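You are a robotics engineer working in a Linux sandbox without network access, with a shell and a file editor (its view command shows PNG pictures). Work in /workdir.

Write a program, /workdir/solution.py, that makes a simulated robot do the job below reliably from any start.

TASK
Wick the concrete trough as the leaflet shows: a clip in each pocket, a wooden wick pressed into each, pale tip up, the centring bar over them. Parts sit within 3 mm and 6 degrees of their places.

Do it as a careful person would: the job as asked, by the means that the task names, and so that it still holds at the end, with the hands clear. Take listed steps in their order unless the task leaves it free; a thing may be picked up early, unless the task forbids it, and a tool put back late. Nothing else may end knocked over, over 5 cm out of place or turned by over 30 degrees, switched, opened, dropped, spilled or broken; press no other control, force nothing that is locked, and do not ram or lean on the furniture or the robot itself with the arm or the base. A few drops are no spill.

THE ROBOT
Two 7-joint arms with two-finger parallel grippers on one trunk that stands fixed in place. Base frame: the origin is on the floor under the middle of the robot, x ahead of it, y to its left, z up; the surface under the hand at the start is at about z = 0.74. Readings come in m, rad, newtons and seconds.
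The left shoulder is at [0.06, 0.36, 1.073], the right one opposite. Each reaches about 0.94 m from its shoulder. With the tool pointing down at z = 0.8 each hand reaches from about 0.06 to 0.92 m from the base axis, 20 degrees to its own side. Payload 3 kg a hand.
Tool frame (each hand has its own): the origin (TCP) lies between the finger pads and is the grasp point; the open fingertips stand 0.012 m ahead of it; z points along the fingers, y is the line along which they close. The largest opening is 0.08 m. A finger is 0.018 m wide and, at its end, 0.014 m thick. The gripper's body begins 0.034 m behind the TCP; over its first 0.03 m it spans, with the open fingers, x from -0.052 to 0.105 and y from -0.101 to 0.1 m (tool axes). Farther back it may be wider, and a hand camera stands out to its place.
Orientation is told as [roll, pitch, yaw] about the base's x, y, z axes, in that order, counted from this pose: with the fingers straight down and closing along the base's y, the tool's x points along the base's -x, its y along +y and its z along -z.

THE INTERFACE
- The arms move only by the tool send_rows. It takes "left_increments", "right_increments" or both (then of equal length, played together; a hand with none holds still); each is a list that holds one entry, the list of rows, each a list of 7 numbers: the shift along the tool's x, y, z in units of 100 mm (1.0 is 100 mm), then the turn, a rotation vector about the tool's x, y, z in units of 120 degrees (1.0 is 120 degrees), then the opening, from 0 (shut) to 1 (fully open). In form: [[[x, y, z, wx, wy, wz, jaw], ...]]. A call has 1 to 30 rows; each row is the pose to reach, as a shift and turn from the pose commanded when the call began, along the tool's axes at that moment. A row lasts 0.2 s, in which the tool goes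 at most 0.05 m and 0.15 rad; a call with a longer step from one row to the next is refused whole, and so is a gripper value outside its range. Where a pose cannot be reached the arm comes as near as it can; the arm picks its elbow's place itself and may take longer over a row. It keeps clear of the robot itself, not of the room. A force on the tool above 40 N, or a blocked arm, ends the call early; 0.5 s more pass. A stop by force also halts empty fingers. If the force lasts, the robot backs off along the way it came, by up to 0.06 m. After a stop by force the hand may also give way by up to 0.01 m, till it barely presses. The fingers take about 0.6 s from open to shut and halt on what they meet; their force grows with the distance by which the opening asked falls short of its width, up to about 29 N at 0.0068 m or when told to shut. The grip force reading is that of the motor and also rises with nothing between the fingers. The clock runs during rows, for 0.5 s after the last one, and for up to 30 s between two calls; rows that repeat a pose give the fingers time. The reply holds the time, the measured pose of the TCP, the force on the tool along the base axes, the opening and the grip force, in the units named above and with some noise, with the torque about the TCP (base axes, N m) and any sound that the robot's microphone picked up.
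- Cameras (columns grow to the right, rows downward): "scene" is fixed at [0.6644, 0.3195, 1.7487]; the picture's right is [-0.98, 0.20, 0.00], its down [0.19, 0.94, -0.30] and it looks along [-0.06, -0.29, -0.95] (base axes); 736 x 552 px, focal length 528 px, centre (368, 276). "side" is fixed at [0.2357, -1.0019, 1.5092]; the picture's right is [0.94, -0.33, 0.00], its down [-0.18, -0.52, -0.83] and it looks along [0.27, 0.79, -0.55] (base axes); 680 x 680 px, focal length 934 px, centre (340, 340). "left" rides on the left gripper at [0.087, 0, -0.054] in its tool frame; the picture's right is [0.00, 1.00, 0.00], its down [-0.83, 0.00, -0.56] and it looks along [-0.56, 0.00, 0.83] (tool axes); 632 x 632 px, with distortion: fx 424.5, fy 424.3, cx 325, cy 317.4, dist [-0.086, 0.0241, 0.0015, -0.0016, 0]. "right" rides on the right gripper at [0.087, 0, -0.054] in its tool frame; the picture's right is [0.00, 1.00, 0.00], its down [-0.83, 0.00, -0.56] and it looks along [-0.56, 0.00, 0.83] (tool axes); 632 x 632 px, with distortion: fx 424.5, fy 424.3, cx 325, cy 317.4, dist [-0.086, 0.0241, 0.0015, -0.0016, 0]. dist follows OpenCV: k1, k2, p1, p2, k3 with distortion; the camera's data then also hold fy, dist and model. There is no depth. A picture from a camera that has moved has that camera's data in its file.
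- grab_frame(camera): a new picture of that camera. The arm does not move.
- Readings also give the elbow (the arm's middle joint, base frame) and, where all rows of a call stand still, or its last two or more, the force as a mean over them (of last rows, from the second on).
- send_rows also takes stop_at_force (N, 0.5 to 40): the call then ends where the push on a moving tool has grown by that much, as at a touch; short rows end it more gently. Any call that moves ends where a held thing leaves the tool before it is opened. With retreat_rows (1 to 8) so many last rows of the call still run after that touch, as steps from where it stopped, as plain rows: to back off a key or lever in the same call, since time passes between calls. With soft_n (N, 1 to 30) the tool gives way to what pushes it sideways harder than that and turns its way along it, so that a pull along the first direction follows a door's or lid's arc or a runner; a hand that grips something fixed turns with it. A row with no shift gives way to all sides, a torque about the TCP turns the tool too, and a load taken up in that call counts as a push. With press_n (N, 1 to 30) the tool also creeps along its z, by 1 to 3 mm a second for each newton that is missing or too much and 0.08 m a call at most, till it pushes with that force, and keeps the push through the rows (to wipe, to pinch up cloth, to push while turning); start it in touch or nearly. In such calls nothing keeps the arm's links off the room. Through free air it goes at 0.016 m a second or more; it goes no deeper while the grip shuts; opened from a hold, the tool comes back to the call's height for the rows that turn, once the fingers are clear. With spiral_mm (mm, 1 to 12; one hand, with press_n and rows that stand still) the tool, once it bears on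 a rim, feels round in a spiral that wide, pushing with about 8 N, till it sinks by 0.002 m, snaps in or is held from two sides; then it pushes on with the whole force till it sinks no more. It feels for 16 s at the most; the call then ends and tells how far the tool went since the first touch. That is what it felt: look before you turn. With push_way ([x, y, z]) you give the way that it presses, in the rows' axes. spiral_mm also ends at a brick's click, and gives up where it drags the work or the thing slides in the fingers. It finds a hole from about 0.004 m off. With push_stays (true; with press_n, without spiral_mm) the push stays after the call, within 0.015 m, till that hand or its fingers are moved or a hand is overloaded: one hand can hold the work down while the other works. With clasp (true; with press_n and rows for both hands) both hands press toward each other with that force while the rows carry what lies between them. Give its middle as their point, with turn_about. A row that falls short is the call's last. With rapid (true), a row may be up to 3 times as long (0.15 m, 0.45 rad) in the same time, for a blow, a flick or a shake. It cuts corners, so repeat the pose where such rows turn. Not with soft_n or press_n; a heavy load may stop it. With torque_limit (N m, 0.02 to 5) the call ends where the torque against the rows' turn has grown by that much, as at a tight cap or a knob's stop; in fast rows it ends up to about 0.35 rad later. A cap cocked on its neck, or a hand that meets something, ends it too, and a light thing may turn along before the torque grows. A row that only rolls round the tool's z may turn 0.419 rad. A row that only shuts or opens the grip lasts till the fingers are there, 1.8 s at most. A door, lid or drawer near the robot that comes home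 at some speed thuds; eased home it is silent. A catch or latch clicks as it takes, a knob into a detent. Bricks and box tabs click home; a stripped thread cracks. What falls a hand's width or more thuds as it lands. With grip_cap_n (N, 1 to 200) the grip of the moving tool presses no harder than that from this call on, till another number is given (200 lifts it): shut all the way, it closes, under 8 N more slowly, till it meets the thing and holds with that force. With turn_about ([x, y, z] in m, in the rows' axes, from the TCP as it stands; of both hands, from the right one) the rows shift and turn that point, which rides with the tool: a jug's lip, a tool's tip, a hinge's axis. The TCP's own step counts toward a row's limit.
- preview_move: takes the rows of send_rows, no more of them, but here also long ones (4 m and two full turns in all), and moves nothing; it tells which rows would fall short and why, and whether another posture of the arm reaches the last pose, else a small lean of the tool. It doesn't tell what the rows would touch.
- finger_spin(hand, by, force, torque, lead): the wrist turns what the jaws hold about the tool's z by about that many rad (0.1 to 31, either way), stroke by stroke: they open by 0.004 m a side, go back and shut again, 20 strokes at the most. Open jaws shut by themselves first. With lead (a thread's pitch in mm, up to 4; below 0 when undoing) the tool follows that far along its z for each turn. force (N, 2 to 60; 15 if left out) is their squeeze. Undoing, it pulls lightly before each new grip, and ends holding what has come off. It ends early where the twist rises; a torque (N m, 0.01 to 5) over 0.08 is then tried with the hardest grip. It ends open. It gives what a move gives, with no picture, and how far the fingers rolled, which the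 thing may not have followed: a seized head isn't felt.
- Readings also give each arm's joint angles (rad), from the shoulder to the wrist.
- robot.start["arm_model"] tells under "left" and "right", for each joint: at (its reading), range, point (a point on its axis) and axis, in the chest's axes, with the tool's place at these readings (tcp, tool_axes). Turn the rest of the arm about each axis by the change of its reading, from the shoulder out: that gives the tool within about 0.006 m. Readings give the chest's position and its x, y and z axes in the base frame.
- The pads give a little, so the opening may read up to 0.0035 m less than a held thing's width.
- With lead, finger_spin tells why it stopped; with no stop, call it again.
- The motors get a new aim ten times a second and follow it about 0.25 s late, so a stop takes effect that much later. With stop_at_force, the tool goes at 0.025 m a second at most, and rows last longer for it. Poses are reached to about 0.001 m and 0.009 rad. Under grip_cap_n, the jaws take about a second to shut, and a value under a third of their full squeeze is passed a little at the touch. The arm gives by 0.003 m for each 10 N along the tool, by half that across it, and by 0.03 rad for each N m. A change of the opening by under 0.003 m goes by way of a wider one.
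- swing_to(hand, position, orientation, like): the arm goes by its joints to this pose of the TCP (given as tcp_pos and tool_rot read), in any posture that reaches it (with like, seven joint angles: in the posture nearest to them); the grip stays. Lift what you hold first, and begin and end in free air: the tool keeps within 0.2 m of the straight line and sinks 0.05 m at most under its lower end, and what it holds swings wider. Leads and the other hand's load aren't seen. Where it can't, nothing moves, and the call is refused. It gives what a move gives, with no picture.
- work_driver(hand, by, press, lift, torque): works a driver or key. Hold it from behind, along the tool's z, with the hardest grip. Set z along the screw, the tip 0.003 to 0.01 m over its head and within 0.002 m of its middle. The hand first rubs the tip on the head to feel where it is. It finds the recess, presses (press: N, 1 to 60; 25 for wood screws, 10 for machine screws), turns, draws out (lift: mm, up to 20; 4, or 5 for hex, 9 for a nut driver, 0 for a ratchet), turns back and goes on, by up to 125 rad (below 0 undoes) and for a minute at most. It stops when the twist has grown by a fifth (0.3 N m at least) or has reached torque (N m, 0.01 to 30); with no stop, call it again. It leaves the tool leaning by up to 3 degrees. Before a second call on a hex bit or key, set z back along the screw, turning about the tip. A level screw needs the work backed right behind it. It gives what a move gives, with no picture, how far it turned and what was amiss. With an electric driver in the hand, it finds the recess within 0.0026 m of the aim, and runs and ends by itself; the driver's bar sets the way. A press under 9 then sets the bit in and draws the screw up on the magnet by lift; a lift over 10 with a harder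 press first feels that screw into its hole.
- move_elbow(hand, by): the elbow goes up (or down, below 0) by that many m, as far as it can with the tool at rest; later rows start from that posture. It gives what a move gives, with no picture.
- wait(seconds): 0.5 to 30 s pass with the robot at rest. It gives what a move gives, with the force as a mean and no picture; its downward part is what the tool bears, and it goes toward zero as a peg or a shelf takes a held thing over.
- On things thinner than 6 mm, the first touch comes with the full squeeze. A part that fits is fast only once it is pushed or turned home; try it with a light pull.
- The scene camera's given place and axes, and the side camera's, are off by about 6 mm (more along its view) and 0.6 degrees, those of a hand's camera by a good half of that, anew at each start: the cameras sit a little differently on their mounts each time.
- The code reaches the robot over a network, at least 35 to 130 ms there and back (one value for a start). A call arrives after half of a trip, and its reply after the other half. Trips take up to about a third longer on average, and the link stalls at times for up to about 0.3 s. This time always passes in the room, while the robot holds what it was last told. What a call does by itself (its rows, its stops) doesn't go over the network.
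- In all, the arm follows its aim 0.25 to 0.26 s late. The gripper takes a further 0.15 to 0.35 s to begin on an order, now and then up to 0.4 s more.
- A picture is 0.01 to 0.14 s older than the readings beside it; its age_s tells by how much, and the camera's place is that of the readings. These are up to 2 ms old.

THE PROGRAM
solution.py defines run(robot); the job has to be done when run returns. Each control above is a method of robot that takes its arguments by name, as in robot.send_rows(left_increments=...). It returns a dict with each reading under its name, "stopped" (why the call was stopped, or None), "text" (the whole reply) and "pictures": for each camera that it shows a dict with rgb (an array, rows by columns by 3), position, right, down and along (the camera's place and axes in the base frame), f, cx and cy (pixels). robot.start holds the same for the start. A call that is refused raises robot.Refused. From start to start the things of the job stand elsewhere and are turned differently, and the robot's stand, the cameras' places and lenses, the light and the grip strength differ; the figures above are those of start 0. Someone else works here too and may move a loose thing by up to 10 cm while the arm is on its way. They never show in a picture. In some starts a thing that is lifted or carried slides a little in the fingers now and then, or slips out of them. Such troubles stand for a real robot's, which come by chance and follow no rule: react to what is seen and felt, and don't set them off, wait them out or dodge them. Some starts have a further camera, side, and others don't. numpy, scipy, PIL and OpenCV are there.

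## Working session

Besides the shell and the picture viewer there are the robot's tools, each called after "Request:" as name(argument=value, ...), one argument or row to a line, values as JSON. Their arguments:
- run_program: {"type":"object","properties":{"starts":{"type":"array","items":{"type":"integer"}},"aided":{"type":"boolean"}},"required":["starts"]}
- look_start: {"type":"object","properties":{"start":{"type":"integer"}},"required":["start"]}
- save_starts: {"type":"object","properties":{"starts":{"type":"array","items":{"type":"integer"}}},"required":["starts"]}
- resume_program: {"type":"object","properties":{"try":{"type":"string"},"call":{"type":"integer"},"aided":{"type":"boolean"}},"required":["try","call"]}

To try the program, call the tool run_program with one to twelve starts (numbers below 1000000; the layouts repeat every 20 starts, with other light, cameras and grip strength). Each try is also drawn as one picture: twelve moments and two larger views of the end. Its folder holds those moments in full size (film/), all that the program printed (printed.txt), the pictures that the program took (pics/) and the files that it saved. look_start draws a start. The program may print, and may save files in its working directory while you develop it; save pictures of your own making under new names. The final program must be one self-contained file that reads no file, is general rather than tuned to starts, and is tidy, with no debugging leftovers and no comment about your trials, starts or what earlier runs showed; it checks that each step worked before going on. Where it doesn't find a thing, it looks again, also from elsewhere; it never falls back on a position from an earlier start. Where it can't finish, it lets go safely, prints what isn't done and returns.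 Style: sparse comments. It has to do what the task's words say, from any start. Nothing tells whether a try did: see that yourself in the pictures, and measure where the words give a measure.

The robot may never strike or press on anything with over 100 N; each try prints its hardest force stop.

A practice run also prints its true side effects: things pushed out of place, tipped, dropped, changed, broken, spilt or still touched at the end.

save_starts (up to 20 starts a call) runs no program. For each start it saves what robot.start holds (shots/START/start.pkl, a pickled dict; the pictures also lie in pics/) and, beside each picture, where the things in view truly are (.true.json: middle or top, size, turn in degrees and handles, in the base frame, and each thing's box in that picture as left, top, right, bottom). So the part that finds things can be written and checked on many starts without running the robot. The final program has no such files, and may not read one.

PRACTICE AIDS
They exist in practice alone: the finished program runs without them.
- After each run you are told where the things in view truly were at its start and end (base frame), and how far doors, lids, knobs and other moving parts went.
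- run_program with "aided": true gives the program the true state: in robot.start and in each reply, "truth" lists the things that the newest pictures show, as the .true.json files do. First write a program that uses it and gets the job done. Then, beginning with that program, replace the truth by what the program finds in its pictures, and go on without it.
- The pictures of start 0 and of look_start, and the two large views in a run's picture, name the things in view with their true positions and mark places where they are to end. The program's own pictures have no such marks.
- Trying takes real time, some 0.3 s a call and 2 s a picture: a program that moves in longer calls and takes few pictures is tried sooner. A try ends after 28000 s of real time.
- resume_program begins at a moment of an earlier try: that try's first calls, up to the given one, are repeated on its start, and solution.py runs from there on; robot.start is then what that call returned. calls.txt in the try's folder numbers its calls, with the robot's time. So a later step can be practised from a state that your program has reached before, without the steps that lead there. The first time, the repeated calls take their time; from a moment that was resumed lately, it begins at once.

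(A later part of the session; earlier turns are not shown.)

View /workdir/pics/m0.png

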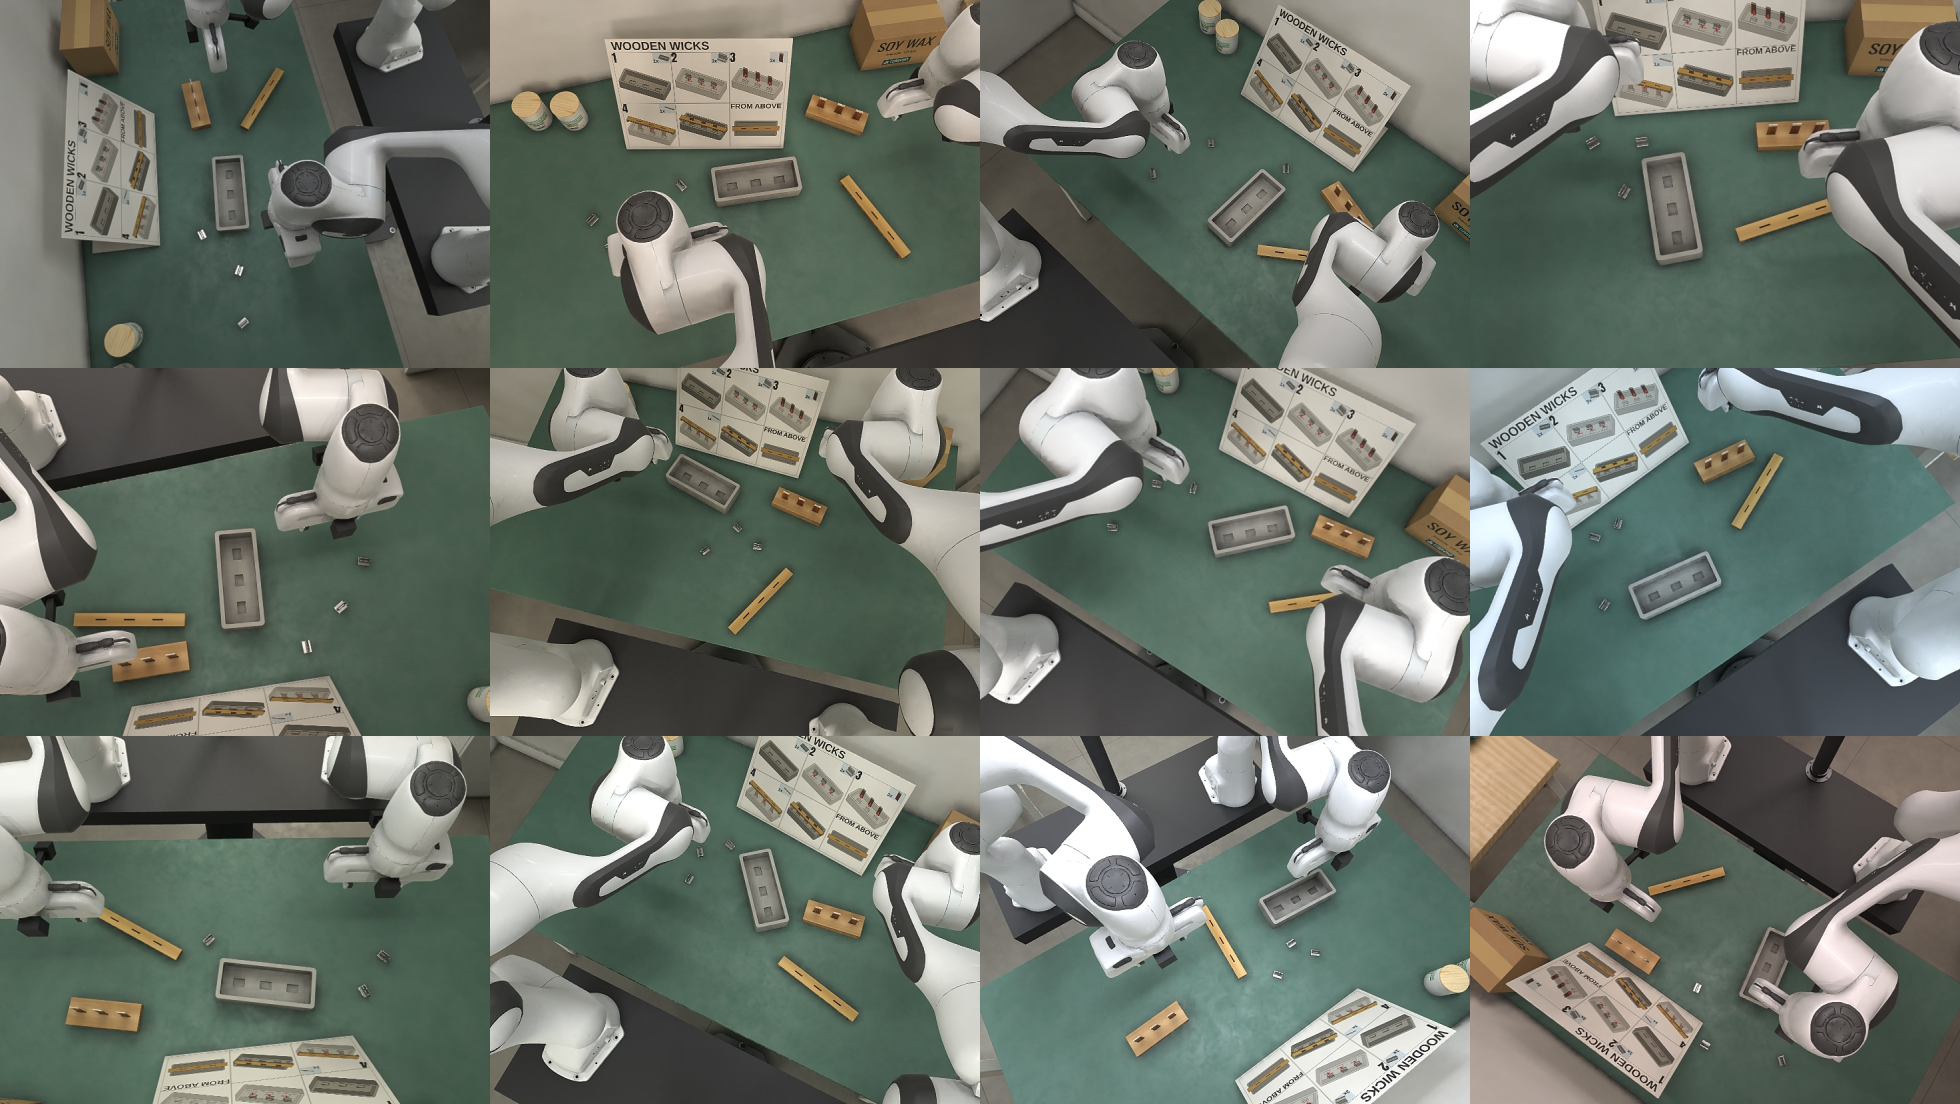

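View /workdir/pics/m1.png

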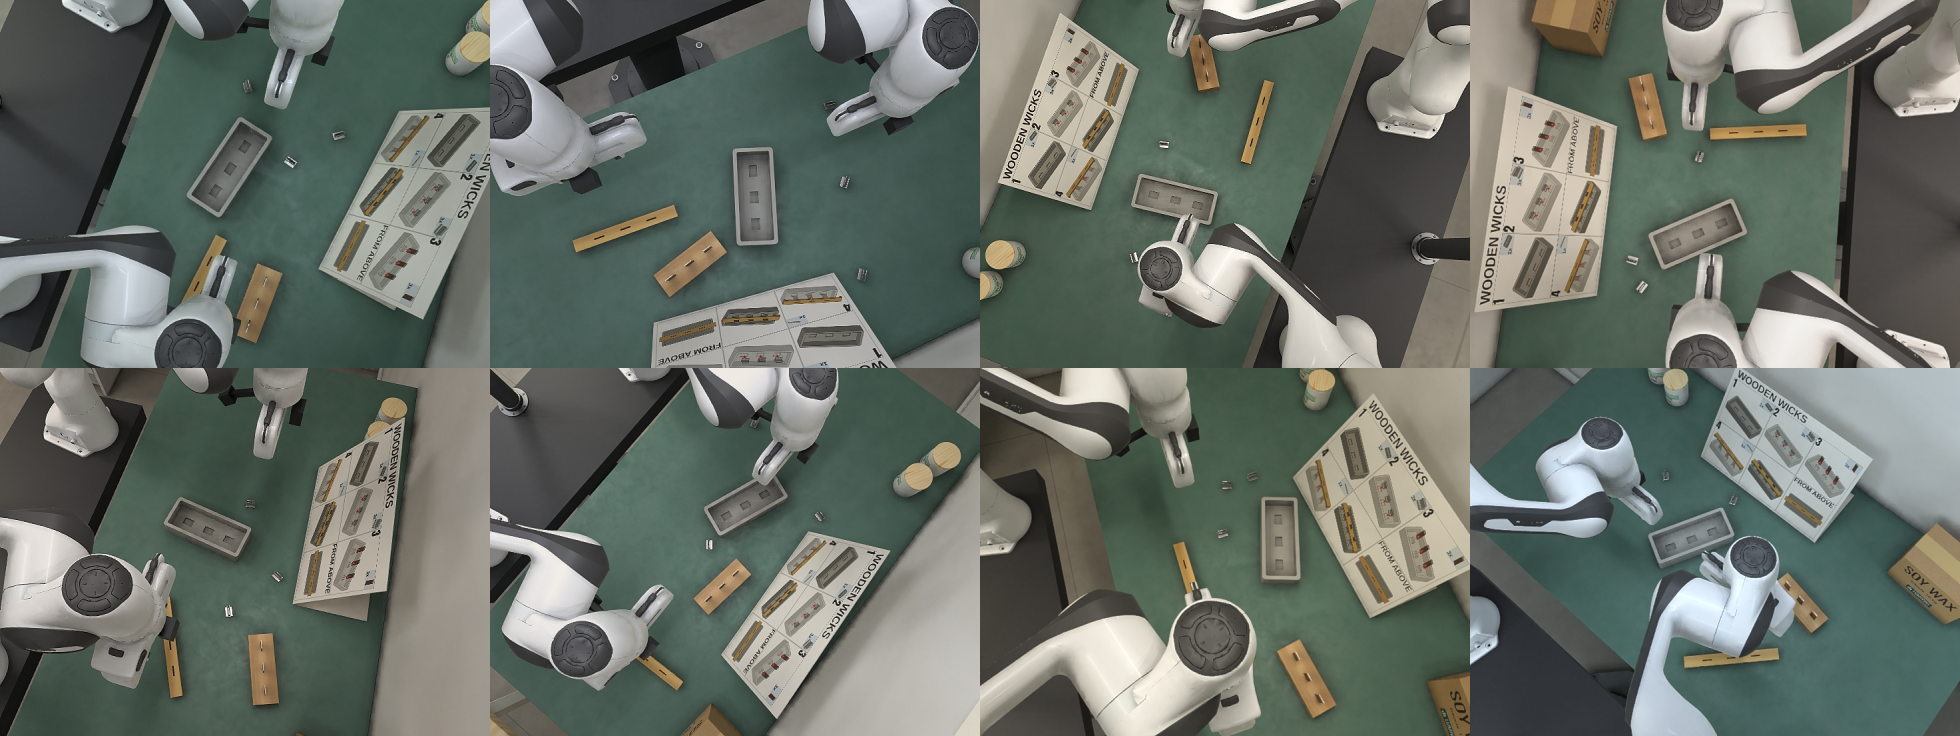

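```bash
cd /workdir; cat > base0.py <<'E'
import numpy as np, pickle, cv2
from scipy.spatial.transform import Rotation as Rot
R0=np.diag([-1.,1,-1])
def pose_R(yaw=0,pitch=0,roll=0): return Rot.from_euler('xyz',[roll,pitch,yaw]).as_matrix()@R0
class Arm:
    n=0
    def __init__(s,robot,side):
        s.robot,s.side=robot,side; s.r=robot.start; s.p,s.R=s.meas(); s.jaw=min(1,s.r[side+'_grip_width']/.08)
        if s.r[side+'_grasp_force']>5: s.jaw=0
    def meas(s):
        return np.array(s.r[s.side+'_tcp_pos']),Rot.from_euler('xyz',s.r[s.side+'_tool_rot']).as_matrix()@R0
    def go(s,p=None,R=None,w=None,step=.04,hold=0,v=True,**kw):
        p=s.p if p is None else np.array(p,float); R=s.R if R is None else R
        if w is not None: s.jaw=w/.08
        while True:
            d=s.R.T@(p-s.p); rv=Rot.from_matrix(s.R.T@R).as_rotvec()
            n=max(1,int(np.ceil(max(np.linalg.norm(d)/step,np.linalg.norm(rv)/.13))))
            m=min(n,30-hold)
            rows=[[*(d*k/n*10),*(rv*k/n/np.radians(120)),s.jaw] for k in range(1,m+1)]
            rows+=[rows[-1]]*hold
            s.r=s.robot.send_rows(**{s.side+'_increments':[[[float(x) for x in r] for r in rows]]},**kw)
            s.p=s.p+s.R@d*m/n; s.R=s.R@Rot.from_rotvec(rv*m/n).as_matrix()
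            mp,mR=s.meas()
            if v: print(s.side,'t',s.r['time_s'],'cmd',s.p.round(4),'err mm',((mp-s.p)*1e3).round(1),'rot',Rot.from_matrix(mR@s.R.T).as_rotvec().round(4),'F',s.r[s.side+'_force'],'T',s.r[s.side+'_wrist_torque'],'w',s.r[s.side+'_grip_width'],s.r[s.side+'_grasp_force'],'q',s.r[s.side+'_joint angles'],s.r['stopped'],[l for l in s.r['text'].split('\n') if not l.startswith(('left_','right_','chest','time_s'))],list(s.r.get('pictures',{})))
            if s.r['stopped'] or 'press_n' in kw: s.p,s.R=mp,mR; break
            if m==n: break
        return s.r
    def snap(s,name,cam=None):
        cam=cam or s.side
        r=s.robot.grab_frame(camera=cam)
        d=dict(r); d['pic']=r['pictures'][cam]; del d['pictures']; d['side']=s.side; d['last']={k:v for k,v in s.r.items() if k!='pictures'}
        pickle.dump(d,open(f'{name}.pkl','wb'))
        return r
    def lookat(s,pt,dist,R):
        c=np.array([.087,0,-.054])+dist*np.array([-.5615,0,.8275])
        s.go(np.array(pt)-R@c,R)
E
cat base0.py - > solution.py <<'E'
def run(robot):
    L,Rr=Arm(robot,'left'),Arm(robot,'right')
    print(robot.start['truth'])
    d=np.radians
    L.go([.5,.35,1.0])
    Rr.lookat([.905,-.069,.873],.36,pose_R(d(-5),d(-32))); r=Rr.snap('leaf'); print(r.keys(), r['text'])
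    for i,y in enumerate((.03,-.16)):
      Rr.lookat([.905,y,.873],.23,pose_R(d(-5),d(-32))); Rr.snap(f'leaf{i}')
    Rr.go([.6,-.25,.95],pose_R())
    Rr.lookat([.7,-.267,.78],.19,pose_R(d(3))); Rr.snap('block0')
    Rr.lookat([.7,-.267,.78],.19,pose_R(d(60))); Rr.snap('block1')
    Rr.lookat([.7,-.267,.78],.19,pose_R(d(93))); Rr.snap('block2')
    Rr.lookat([.487,-.25,.75],.2,pose_R(d(49))); Rr.snap('bar0')
    Rr.lookat([.487,-.25,.75],.2,pose_R(d(-41))); Rr.snap('bar1')
    Rr.lookat([.487,-.25,.75],.2,pose_R(d(-41),d(-30))); Rr.snap('bar2')
    Rr.lookat([.487-.065,-.25-.075,.75],.14,pose_R(d(-21),d(-20))); Rr.snap('bar3')
    Rr.go([.5,-.35,1.0],pose_R())
    for i,y in enumerate((58,13,-32)):
        L.go([.67,.263,.79],pose_R(d(y))); L.snap(f'clip{i}')
        L.go([.67,.263,.76],pose_R(d(y))); L.snap(f'clipn{i}')
    L.go([.6,.2,.9],pose_R())
    L.lookat([.652,.044,.76],.22,pose_R(d(-7),d(20))); L.snap('tr0')
    L.lookat([.652,.044,.76],.2,pose_R(d(-7))); L.snap('tr1')
    L.lookat([.652,.044,.76],.2,pose_R(d(-50))); L.snap('tr2')
    L.lookat([.652,.044,.76],.2,pose_R(d(-97))); L.snap('tr3')
    L.go([.55,.2,.95],pose_R(),w=0,hold=4); L.snap('shut')
E
```

```text
(no output)
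```

Request:
run_program(
  starts=[0],
  aided=true,
)

```text
start 0: the program ran to its end; ended at 53 s after 46 calls; force stops 0; side effects: none; picture: runs/002_start0/film.png
truly, at the start (base frame, m): concrete trough middle [0.652, 0.044, 0.763], turned 83.0 degrees; wick clip middle [0.687, 0.4, 0.751], turned 28.0 degrees; wick clip middle [0.67, 0.263, 0.751], turned 58.0 degrees; wick clip middle [0.755, 0.143, 0.751], turned 106.0 degrees; centring bar middle [0.487, -0.25, 0.748], turned -131.0 degrees; wooden wick middle [0.698, -0.217, 0.781], turned -87.0 degrees; wooden wick middle [0.7, -0.267, 0.781], turned -87.0 degrees; wooden wick middle [0.703, -0.317, 0.781], turned -87.0 degrees; wick block middle [0.702, -0.267, 0.753], turned -87.0 degrees; leaflet middle [0.953, -0.069, 0.873], turned -95.0 degrees
truly, at the end (base frame, m): concrete trough middle [0.652, 0.044, 0.763], turned 83.0 degrees; wick clip middle [0.687, 0.4, 0.751], turned 28.0 degrees; wick clip middle [0.67, 0.263, 0.751], turned 58.0 degrees; wick clip middle [0.755, 0.143, 0.751], turned 106.0 degrees; centring bar middle [0.475, -0.175, 0.748], turned -130.0 degrees; wooden wick middle [0.698, -0.217, 0.781], turned -87.0 degrees; wooden wick middle [0.7, -0.267, 0.781], turned -87.0 degrees; wooden wick middle [0.703, -0.317, 0.781], turned -87.0 degrees; wick block middle [0.702, -0.267, 0.753], turned -87.0 degrees
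turn about the tool's z of: [4.712, -2.269]"] []
left t 36.6 cmd [0.67  0.263 0.76 ] err mm [0.2 0.1 0.2] rot [-0.0017 -0.0014  0.0041] F [0.7, 0.0, 0.8] T [0.0, 0.01, -0.03] w 0.0799 0.0 q [0.087, 0.707, 0.068, 1.918, -0.089, 0.517, 0.447] None ["left joints allow a turn about the tool's z of: [4.712, -2.269]"] []
left t 38.7 cmd [0.67  0.263 0.79 ] err mm [ 0.3  0.8 -0.4] rot [-0.0006  0.0028 -0.0035] F [1.0, 0.5, 0.1] T [-0.01, -0.02, -0.03] w 0.0799 0.0 q [-0.075, 0.658, 0.23, 1.932, -0.253, 0.583, -0.239] None ["left joints allow a turn about the tool's z of: [3.84, -2.967]"] []
left t 39.6 cmd [0.67  0.263 0.76 ] err mm [ 0.9 -0.7 -1. ] rot [-0.0025  0.0016  0.0005] F [-0.5, -0.9, -0.5] T [0.02, -0.02, 0.01] w 0.0799 0.1 q [-0.058, 0.728, 0.209, 1.904, -0.269, 0.538, -0.225] None ["left joints allow a turn about the tool's z of: [3.84, -2.967]"] []
left t 41.3 cmd [0.6 0.2 0.9] err mm [-0.9  0.3 -1.4] rot [-0.     0.002  0.004] F [-0.2, 0.0, -0.4] T [-0.02, 0.01, -0.01] w 0.0799 0.0 q [0.086, 0.293, 0.204, 2.173, -0.093, 0.684, 0.354] None ["left joints allow a turn about the tool's z of: [4.538, -1.92]"] []
left t 43.1 cmd [0.6614 0.0428 0.8928] err mm [-0.1 -1.9 -1.4] rot [-0.0019  0.0002  0.0009] F [0.5, -0.9, 0.1] T [-0.01, -0.01, -0.02] w 0.0799 0.1 q [0.276, 0.84, 0.264, 1.253, -0.072, 1.396, 0.391] None ["left joints allow a turn about the tool's z of: [4.363, -1.92]"] []
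left t 44.3 cmd [0.6269 0.0471 0.8715] err mm [ 0.1 -0.3  1.1] rot [ 0.0025 -0.0043  0.0042] F [0.0, 0.2, -0.4] T [0.03, 0.01, -0.02] w 0.0799 0.0 q [0.297, 0.559, 0.227, 1.833, -0.18, 0.768, 0.501] None ["left joints allow a turn about the tool's z of: [4.538, -2.269]"] []
left t 46.1 cmd [0.6357 0.0634 0.8715] err mm [0.9 0.5 0.8] rot [ 0.0004 -0.0036 -0.0033] F [0.6, -0.3, 0.4] T [0.0, -0.03, 0.04] w 0.0799 0.0 q [0.148, 0.579, 0.356, 1.826, -0.278, 0.78, -0.227] None ["left joints allow a turn about the tool's z of: [3.84, -2.967]"] []
left t 48.3 cmd [0.6551 0.0691 0.8715] err mm [ 0.   0.2 -0.7] rot [-0.002   0.0002 -0.    ] F [-0.4, 0.5, -0.5] T [0.0, -0.01, 0.01] w 0.0799 0.1 q [-0.003, 0.663, 0.517, 1.751, -0.419, 0.84, -0.986] None ["left joints allow a turn about the tool's z of: [2.967, -3.84]"] []
left t 52.5 cmd [0.55 0.2  0.95] err mm [-0.5 -1.4  0.6] rot [ 0.004  0.002 -0.   ] F [-0.6, -0.2, 0.6] T [-0.02, -0.03, 0.01] w 0.0001 22.6 q [-0.021, 0.079, 0.34, 2.316, -0.044, 0.754, 0.351] None ["left joints allow a turn about the tool's z of: [4.014, -1.745]"] []
```

```bash
cd /workdir; ls runs/002_start0 runs/002_start0/*/ | head -120 | tr '\n' ' '; head -c 7000 runs/002_start0/printed.txt | tail -c 4800; cat > mont.py <<'E'
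import sys,pickle,cv2,numpy as np,glob
def load(f):
    if f.endswith('.pkl'): return pickle.load(open(f,'rb'))['pic']['rgb'][:,:,::-1].copy()
    return cv2.imread(f)
def mont(ims,cols,out='pics/m.png'):
    h=max(i.shape[0] for i in ims); w=max(i.shape[1] for i in ims)
    ims=[cv2.copyMakeBorder(i,0,h-i.shape[0],0,w-i.shape[1],cv2.BORDER_CONSTANT) for i in ims]
    while len(ims)%cols: ims.append(ims[0]*0)
    cv2.imwrite(out,np.vstack([np.hstack(ims[j:j+cols]) for j in range(0,len(ims),cols)]))
if __name__=='__main__':
    mont([load(f) for f in sys.argv[2:]],int(sys.argv[1]))
E

```

```text
runs/002_start0: bar0.pkl bar1.pkl bar2.pkl bar3.pkl block0.pkl block1.pkl block2.pkl calls.txt clip0.pkl clip1.pkl clip2.pkl clipn0.pkl clipn1.pkl clipn2.pkl film film.png leaf.pkl leaf0.pkl leaf1.pkl pics printed.txt shut.pkl solution.py tr0.pkl tr1.pkl tr2.pkl tr3.pkl  runs/002_start0/film/: 00_0s.png 01_6s.png 02_13s.png 03_13s.png 04_19s.png 05_27s.png 06_33s.png 07_39s.png 08_44s.png 09_44s.png 10_52s.png 11_53s.png  runs/002_start0/pics/: 000_left.json 000_left.png 000_right.json 000_right.png 000_scene.json 000_scene.png 000_side.json 000_side.png 003_right.json 003_right.png 006_right.json 006_right.png 008_right.json 008_right.png 012_right.json 012_right.png 014_right.json 014_right.png 016_right.json 016_right.png 019_right.json 019_right.png 021_right.json 021_right.png 024_right.json 024_right.png 026_right.json 026_right.png 030_left.json 030_left.png 032_left.json 032_left.png 034_left.json 034_left.png 036_left.json 036_left.png 039_left.json 039_left.png 041_left.json 041_left.png 044_left.json 044_left.png 047_left.json 047_left.png 049_left.json 049_left.png 051_left.json 051_left.png 054_left.json 054_left.png 0.054, 1.199, -0.567, 0.695, 0.981] None ["right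 joints allow a turn about the tool's z of: [1.571, -4.712]"] []
right t 8.5 cmd [ 0.7974 -0.1506  0.9663] err mm [-1.7  0.5  0.5] rot [-0.0003 -0.0035  0.0003] F [0.2, -0.5, -0.1] T [0.02, -0.01, 0.02] w 0.0801 0.0 q [0.246, 0.585, 0.035, 1.677, -0.555, 0.401, 0.819] None ["right joints allow a turn about the tool's z of: [2.094, -4.712]"] []
right t 11.1 cmd [ 0.6  -0.25  0.95] err mm [-1.1  0.1  0.9] rot [ 0.003 -0.002  0.   ] F [0.2, -0.1, 0.4] T [-0.02, -0.01, -0.06] w 0.0801 0.0 q [-0.075, 0.168, 0.279, 2.197, -0.061, 0.78, 0.244] None ["right joints allow a turn about the tool's z of: [1.745, -4.538]"] []
right t 13.0 cmd [ 0.6803 -0.268   0.8832] err mm [-1.7 -2.5  1.5] rot [-0.0001  0.002  -0.0004] F [0.0, -1.2, 0.3] T [0.01, -0.04, -0.03] w 0.0801 0.0 q [-0.101, 0.483, 0.258, 1.925, -0.175, 0.757, 0.206] None ["right joints allow a turn about the tool's z of: [2.618, -4.363]"] []
right t 16.0 cmd [ 0.6902 -0.284   0.8832] err mm [ 0.   1.  -1.3] rot [ 0.001   0.0017 -0.0022] F [-1.0, 0.2, 0.0] T [-0.01, 0.0, 0.01] w 0.0801 0.1 q [-0.264, 0.539, 0.414, 1.88, -0.295, 0.784, -0.737] None ["right joints allow a turn about the tool's z of: [3.491, -3.316]"] []
right t 17.6 cmd [ 0.701  -0.2867  0.8832] err mm [ 0.4  0.4 -0.5] rot [-0.0041  0.0018  0.0018] F [-0.6, -0.9, 0.0] T [0.03, 0.0, -0.03] w 0.0801 0.0 q [-0.342, 0.59, 0.503, 1.827, -0.379, 0.822, -1.272] None ["right joints allow a turn about the tool's z of: [4.014, -2.618]"] []
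right t 19.4 cmd [ 0.4704 -0.2691  0.8615] err mm [-1.4  1.9  1.5] rot [-0.0031 -0.0066 -0.0032] F [0.9, -0.2, -0.3] T [0.0, 0.03, -0.01] w 0.0801 0.0 q [-0.323, 0.052, 0.534, 2.67, -0.077, 0.422, -0.571] None ["right joints allow a turn about the tool's z of: [2.618, -3.84]"] []
right t 22.6 cmd [ 0.4679 -0.2334  0.8615] err mm [0.2 1.  0.2] rot [-0.0026 -0.003  -0.0034] F [1.0, -1.6, -0.8] T [0.02, -0.02, 0.03] w 0.0801 0.1 q [-0.152, 0.073, 0.442, 2.642, -0.082, 0.431, 1.082] None ["right joints allow a turn about the tool's z of: [1.047, -5.411]"] []
right t 26.7 cmd [ 0.4284 -0.1991  0.8339] err mm [ 1.  -0.9 -1. ] rot [ 0.0036 -0.0037 -0.0024] F [0.9, -0.8, 0.7] T [0.01, 0.04, 0.03] w 0.0801 0.1 q [2.011, 0.672, -1.155, 2.763, 0.637, 0.141, 1.025] None ["right joints allow a turn about the tool's z of: [1.396, -5.934]"] []
right t 28.2 cmd [ 0.4096 -0.3202  0.811 ] err mm [ 0.5 -0.3  0. ] rot [0.0034 0.0009 0.0025] F [-0.6, -0.1, 0.3] T [0.04, -0.02, -0.02] w 0.0801 0.0 q [1.042, 0.272, -0.77, 2.993, 0.082, -0.325, 0.6] None ["right joints allow a turn about the tool's z of: [2.443, -2.618]"] []
right t 30.7 cmd [ 0.5  -0.35  1.  ] err mm [-1.1 -0.7 -0.6] rot [ 0.002  0.    -0.   ] F [0.3, -0.3, -0.4] T [-0.03, 0.02, 0.0] w 0.0801 0.0 q [2.124, 0.429, -2.119, 2.503, 0.461, 0.927, -0.328] None ["right joints allow a turn about the tool's z of: [2.793, -3.491]"] []
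left t 32.9 cmd [0.67  0.263 0.79 ] err mm [-0.4  1.3  1.1] rot [0.0033 0.0015 0.0037] F [-0.3, -0.3, 0.9] T [-0.04, -0.01, 0.02] w 0.0799 0.1 q [0.239, 0.639, -0.082, 1.939, 0.084, 0.571, 1.117] None ["left joints allow a turn about the tool's z of: [5.411, -1.396]"] []
left t 33.7 cmd [0.67  0.263 0.76 ] err mm [ 0.6 -0.3  2.4] rot [ 0.0034 -0.0021 -0.0003] F [-0.6, -0.3, -0.9] T [-0.03, -0.04, -0.02] w 0.0799 0.0 q [0.236, 0.705, -0.075, 1.916, 0.089, 0.524, 1.112] None ["left joints allow a turn about the tool's z of: [5.411, -1.396]"] []
left t 35.7 cmd [0.67  0.263 0.79 ] err mm [ 0.7 -0.2  1.4] rot [ 0.0007 -0.0029  0.0001] F [-0.5, 0.1, 0.2] T [0.0, 0.0, 0.02] w 0.0799 0.2 q [0.08, 0.639, 0.077, 1.939, -0.086, 0.564, 0.442] None ["left joints allow a turn about the tool's z of: [4.712, -2.269]"] []
left t 36.6 cmd [0.67  0.263 0.76 ] err mm [0.2 0.1 0.2] rot [-0.0017 -0.0014  0.0041] F [0.7, 0.0, 0.8] T [0.0, 0.01, -0.03] w 0.0799 0.0 q [0.087, 0.707, 0.068, 1.918, -0.089, 0.517, 0.447] None ["left joints allow a turn about the tool's z of: [4.712, -2.269]"] []
left t 38.7 cmd [0.67  0.263 0.79 ] err mm [ 0.3  0.8 -0.4] rot [-0.0006  0.0028 -0.0035] F [1.0, 0.5, 0.1] T [-0.01, -0.02, -0.03] w 0.0799 0.0 q [-0.075, 0.658, 0.23, 1.932, -0.253, 0.583, -0.239] None ["left joints allow a turn about the tool's z of: [3.84, -2.967]"] []
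left t 39.6 cmd [0.67  0.263 0.76 ] err mm [ 0.9 -0.7 -1. ] rot [-0.0025  0.0016  0.0005] F [-0.5, -0.9, -0.5] T [0.02, -0.02, 0.01] w 0.0799 0.1 q [-0.058, 0.728, 0.209, 1.904, -0.269, 0.538, -0.225] None ["left joints allow a turn about the tool's z of: [3.84, -2.967]"] []
left t 41.3 cmd [0.6 0.2 0.9] err mm [-0.9  0.3 -1.4] rot [-0.     0.002  0.004] F [-0.2, 0.0, -0.4] T [-0.02, 0.01, -0.01] w 0.0799 0.0 q [0.086, 0.293, 0.204, 2.173, -0.093, 0.684, 0.354] None ["left joints allow a turn about the tool's z of: [4.538, -1.92
```

```bash
cd /workdir; R=runs/002_start0; python3 -c "
from mont import *
R='$R'
mont([cv2.resize(load(f'{R}/{n}.pkl')[::-1,::-1],None,fx=1.5,fy=1.5,interpolation=cv2.INTER_CUBIC) for n in ('leaf0','leaf1')],2,'pics/a.png')
mont([load(f'{R}/{n}.pkl') for n in 'block0 block1 block2 bar0 bar1 bar2'.split()],3,'pics/b.png')
mont([load(f'{R}/{n}.pkl') for n in 'clip0 clip1 clip2 clipn0 clipn1 clipn2'.split()],3,'pics/c.png')
mont([load(f'{R}/{n}.pkl') for n in 'tr0 tr1 tr2 tr3 shut bar3'.split()],3,'pics/d.png')
"; grep -A22 dict_keys $R/printed.txt | cut -c1-400
```

```text
dict_keys(['stopped', 'text', 'taken', 'truth', 'pictures']) taken
right t 6.1 cmd [0.7974 0.0394 0.9663] err mm [-1.3 -0.2  0. ] rot [-0.0003 -0.0035  0.0003] F [1.2, -0.3, -0.2] T [0.04, -0.04, 0.02] w 0.0801 0.0 q [0.497, 0.852, 0.054, 1.199, -0.567, 0.695, 0.981] None ["right joints allow a turn about the tool's z of: [1.571, -4.712]"] []
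right t 8.5 cmd [ 0.7974 -0.1506  0.9663] err mm [-1.7  0.5  0.5] rot [-0.0003 -0.0035  0.0003] F [0.2, -0.5, -0.1] T [0.02, -0.01, 0.02] w 0.0801 0.0 q [0.246, 0.585, 0.035, 1.677, -0.555, 0.401, 0.819] None ["right joints allow a turn about the tool's z of: [2.094, -4.712]"] []
right t 11.1 cmd [ 0.6  -0.25  0.95] err mm [-1.1  0.1  0.9] rot [ 0.003 -0.002  0.   ] F [0.2, -0.1, 0.4] T [-0.02, -0.01, -0.06] w 0.0801 0.0 q [-0.075, 0.168, 0.279, 2.197, -0.061, 0.78, 0.244] None ["right joints allow a turn about the tool's z of: [1.745, -4.538]"] []
right t 13.0 cmd [ 0.6803 -0.268   0.8832] err mm [-1.7 -2.5  1.5] rot [-0.0001  0.002  -0.0004] F [0.0, -1.2, 0.3] T [0.01, -0.04, -0.03] w 0.0801 0.0 q [-0.101, 0.483, 0.258, 1.925, -0.175, 0.757, 0.206] None ["right joints allow a turn about the tool's z of: [2.618, -4.363]"] []
right t 16.0 cmd [ 0.6902 -0.284   0.8832] err mm [ 0.   1.  -1.3] rot [ 0.001   0.0017 -0.0022] F [-1.0, 0.2, 0.0] T [-0.01, 0.0, 0.01] w 0.0801 0.1 q [-0.264, 0.539, 0.414, 1.88, -0.295, 0.784, -0.737] None ["right joints allow a turn about the tool's z of: [3.491, -3.316]"] []
right t 17.6 cmd [ 0.701  -0.2867  0.8832] err mm [ 0.4  0.4 -0.5] rot [-0.0041  0.0018  0.0018] F [-0.6, -0.9, 0.0] T [0.03, 0.0, -0.03] w 0.0801 0.0 q [-0.342, 0.59, 0.503, 1.827, -0.379, 0.822, -1.272] None ["right joints allow a turn about the tool's z of: [4.014, -2.618]"] []
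right t 19.4 cmd [ 0.4704 -0.2691  0.8615] err mm [-1.4  1.9  1.5] rot [-0.0031 -0.0066 -0.0032] F [0.9, -0.2, -0.3] T [0.0, 0.03, -0.01] w 0.0801 0.0 q [-0.323, 0.052, 0.534, 2.67, -0.077, 0.422, -0.571] None ["right joints allow a turn about the tool's z of: [2.618, -3.84]"] []
right t 22.6 cmd [ 0.4679 -0.2334  0.8615] err mm [0.2 1.  0.2] rot [-0.0026 -0.003  -0.0034] F [1.0, -1.6, -0.8] T [0.02, -0.02, 0.03] w 0.0801 0.1 q [-0.152, 0.073, 0.442, 2.642, -0.082, 0.431, 1.082] None ["right joints allow a turn about the tool's z of: [1.047, -5.411]"] []
right t 26.7 cmd [ 0.4284 -0.1991  0.8339] err mm [ 1.  -0.9 -1. ] rot [ 0.0036 -0.0037 -0.0024] F [0.9, -0.8, 0.7] T [0.01, 0.04, 0.03] w 0.0801 0.1 q [2.011, 0.672, -1.155, 2.763, 0.637, 0.141, 1.025] None ["right joints allow a turn about the tool's z of: [1.396, -5.934]"] []
right t 28.2 cmd [ 0.4096 -0.3202  0.811 ] err mm [ 0.5 -0.3  0. ] rot [0.0034 0.0009 0.0025] F [-0.6, -0.1, 0.3] T [0.04, -0.02, -0.02] w 0.0801 0.0 q [1.042, 0.272, -0.77, 2.993, 0.082, -0.325, 0.6] None ["right joints allow a turn about the tool's z of: [2.443, -2.618]"] []
right t 30.7 cmd [ 0.5  -0.35  1.  ] err mm [-1.1 -0.7 -0.6] rot [ 0.002  0.    -0.   ] F [0.3, -0.3, -0.4] T [-0.03, 0.02, 0.0] w 0.0801 0.0 q [2.124, 0.429, -2.119, 2.503, 0.461, 0.927, -0.328] None ["right joints allow a turn about the tool's z of: [2.793, -3.491]"] []
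left t 32.9 cmd [0.67  0.263 0.79 ] err mm [-0.4  1.3  1.1] rot [0.0033 0.0015 0.0037] F [-0.3, -0.3, 0.9] T [-0.04, -0.01, 0.02] w 0.0799 0.1 q [0.239, 0.639, -0.082, 1.939, 0.084, 0.571, 1.117] None ["left joints allow a turn about the tool's z of: [5.411, -1.396]"] []
left t 33.7 cmd [0.67  0.263 0.76 ] err mm [ 0.6 -0.3  2.4] rot [ 0.0034 -0.0021 -0.0003] F [-0.6, -0.3, -0.9] T [-0.03, -0.04, -0.02] w 0.0799 0.0 q [0.236, 0.705, -0.075, 1.916, 0.089, 0.524, 1.112] None ["left joints allow a turn about the tool's z of: [5.411, -1.396]"] []
left t 35.7 cmd [0.67  0.263 0.79 ] err mm [ 0.7 -0.2  1.4] rot [ 0.0007 -0.0029  0.0001] F [-0.5, 0.1, 0.2] T [0.0, 0.0, 0.02] w 0.0799 0.2 q [0.08, 0.639, 0.077, 1.939, -0.086, 0.564, 0.442] None ["left joints allow a turn about the tool's z of: [4.712, -2.269]"] []
left t 36.6 cmd [0.67  0.263 0.76 ] err mm [0.2 0.1 0.2] rot [-0.0017 -0.0014  0.0041] F [0.7, 0.0, 0.8] T [0.0, 0.01, -0.03] w 0.0799 0.0 q [0.087, 0.707, 0.068, 1.918, -0.089, 0.517, 0.447] None ["left joints allow a turn about the tool's z of: [4.712, -2.269]"] []
left t 38.7 cmd [0.67  0.263 0.79 ] err mm [ 0.3  0.8 -0.4] rot [-0.0006  0.0028 -0.0035] F [1.0, 0.5, 0.1] T [-0.01, -0.02, -0.03] w 0.0799 0.0 q [-0.075, 0.658, 0.23, 1.932, -0.253, 0.583, -0.239] None ["left joints allow a turn about the tool's z of: [3.84, -2.967]"] []
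left t 39.6 cmd [0.67  0.263 0.76 ] err mm [ 0.9 -0.7 -1. ] rot [-0.0025  0.0016  0.0005] F [-0.5, -0.9, -0.5] T [0.02, -0.02, 0.01] w 0.0799 0.1 q [-0.058, 0.728, 0.209, 1.904, -0.269, 0.538, -0.225] None ["left joints allow a turn about the tool's z of: [3.84, -2.967]"] []
left t 41.3 cmd [0.6 0.2 0.9] err mm [-0.9  0.3 -1.4] rot [-0.     0.002  0.004] F [-0.2, 0.0, -0.4] T [-0.02, 0.01, -0.01] w 0.0799 0.0 q [0.086, 0.293, 0.204, 2.173, -0.093, 0.684, 0.354] None ["left joints allow a turn about the tool's z of: [4.538, -1.92]"] []
left t 43.1 cmd [0.6614 0.0428 0.8928] err mm [-0.1 -1.9 -1.4] rot [-0.0019  0.0002  0.0009] F [0.5, -0.9, 0.1] T [-0.01, -0.01, -0.02] w 0.0799 0.1 q [0.276, 0.84, 0.264, 1.253, -0.072, 1.396, 0.391] None ["left joints allow a turn about the tool's z of: [4.363, -1.92]"] []
left t 44.3 cmd [0.6269 0.0471 0.8715] err mm [ 0.1 -0.3  1.1] rot [ 0.0025 -0.0043  0.0042] F [0.0, 0.2, -0.4] T [0.03, 0.01, -0.02] w 0.0799 0.0 q [0.297, 0.559, 0.227, 1.833, -0.18, 0.768, 0.501] None ["left joints allow a turn about the tool's z of: [4.538, -2.269]"] []
left t 46.1 cmd [0.6357 0.0634 0.8715] err mm [0.9 0.5 0.8] rot [ 0.0004 -0.0036 -0.0033] F [0.6, -0.3, 0.4] T [0.0, -0.03, 0.04] w 0.0799 0.0 q [0.148, 0.579, 0.356, 1.826, -0.278, 0.78, -0.227] None ["left joints allow a turn about the tool's z of: [3.84, -2.967]"] []
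left t 48.3 cmd [0.6551 0.0691 0.8715] err mm [ 0.   0.2 -0.7] rot [-0.002   0.0002 -0.    ] F [-0.4, 0.5, -0.5] T [0.0, -0.01, 0.01] w 0.0799 0.1 q [-0.003, 0.663, 0.517, 1.751, -0.419, 0.84, -0.986] None ["left joints allow a turn about the tool's z of: [2.967, -3.84]"] []
```

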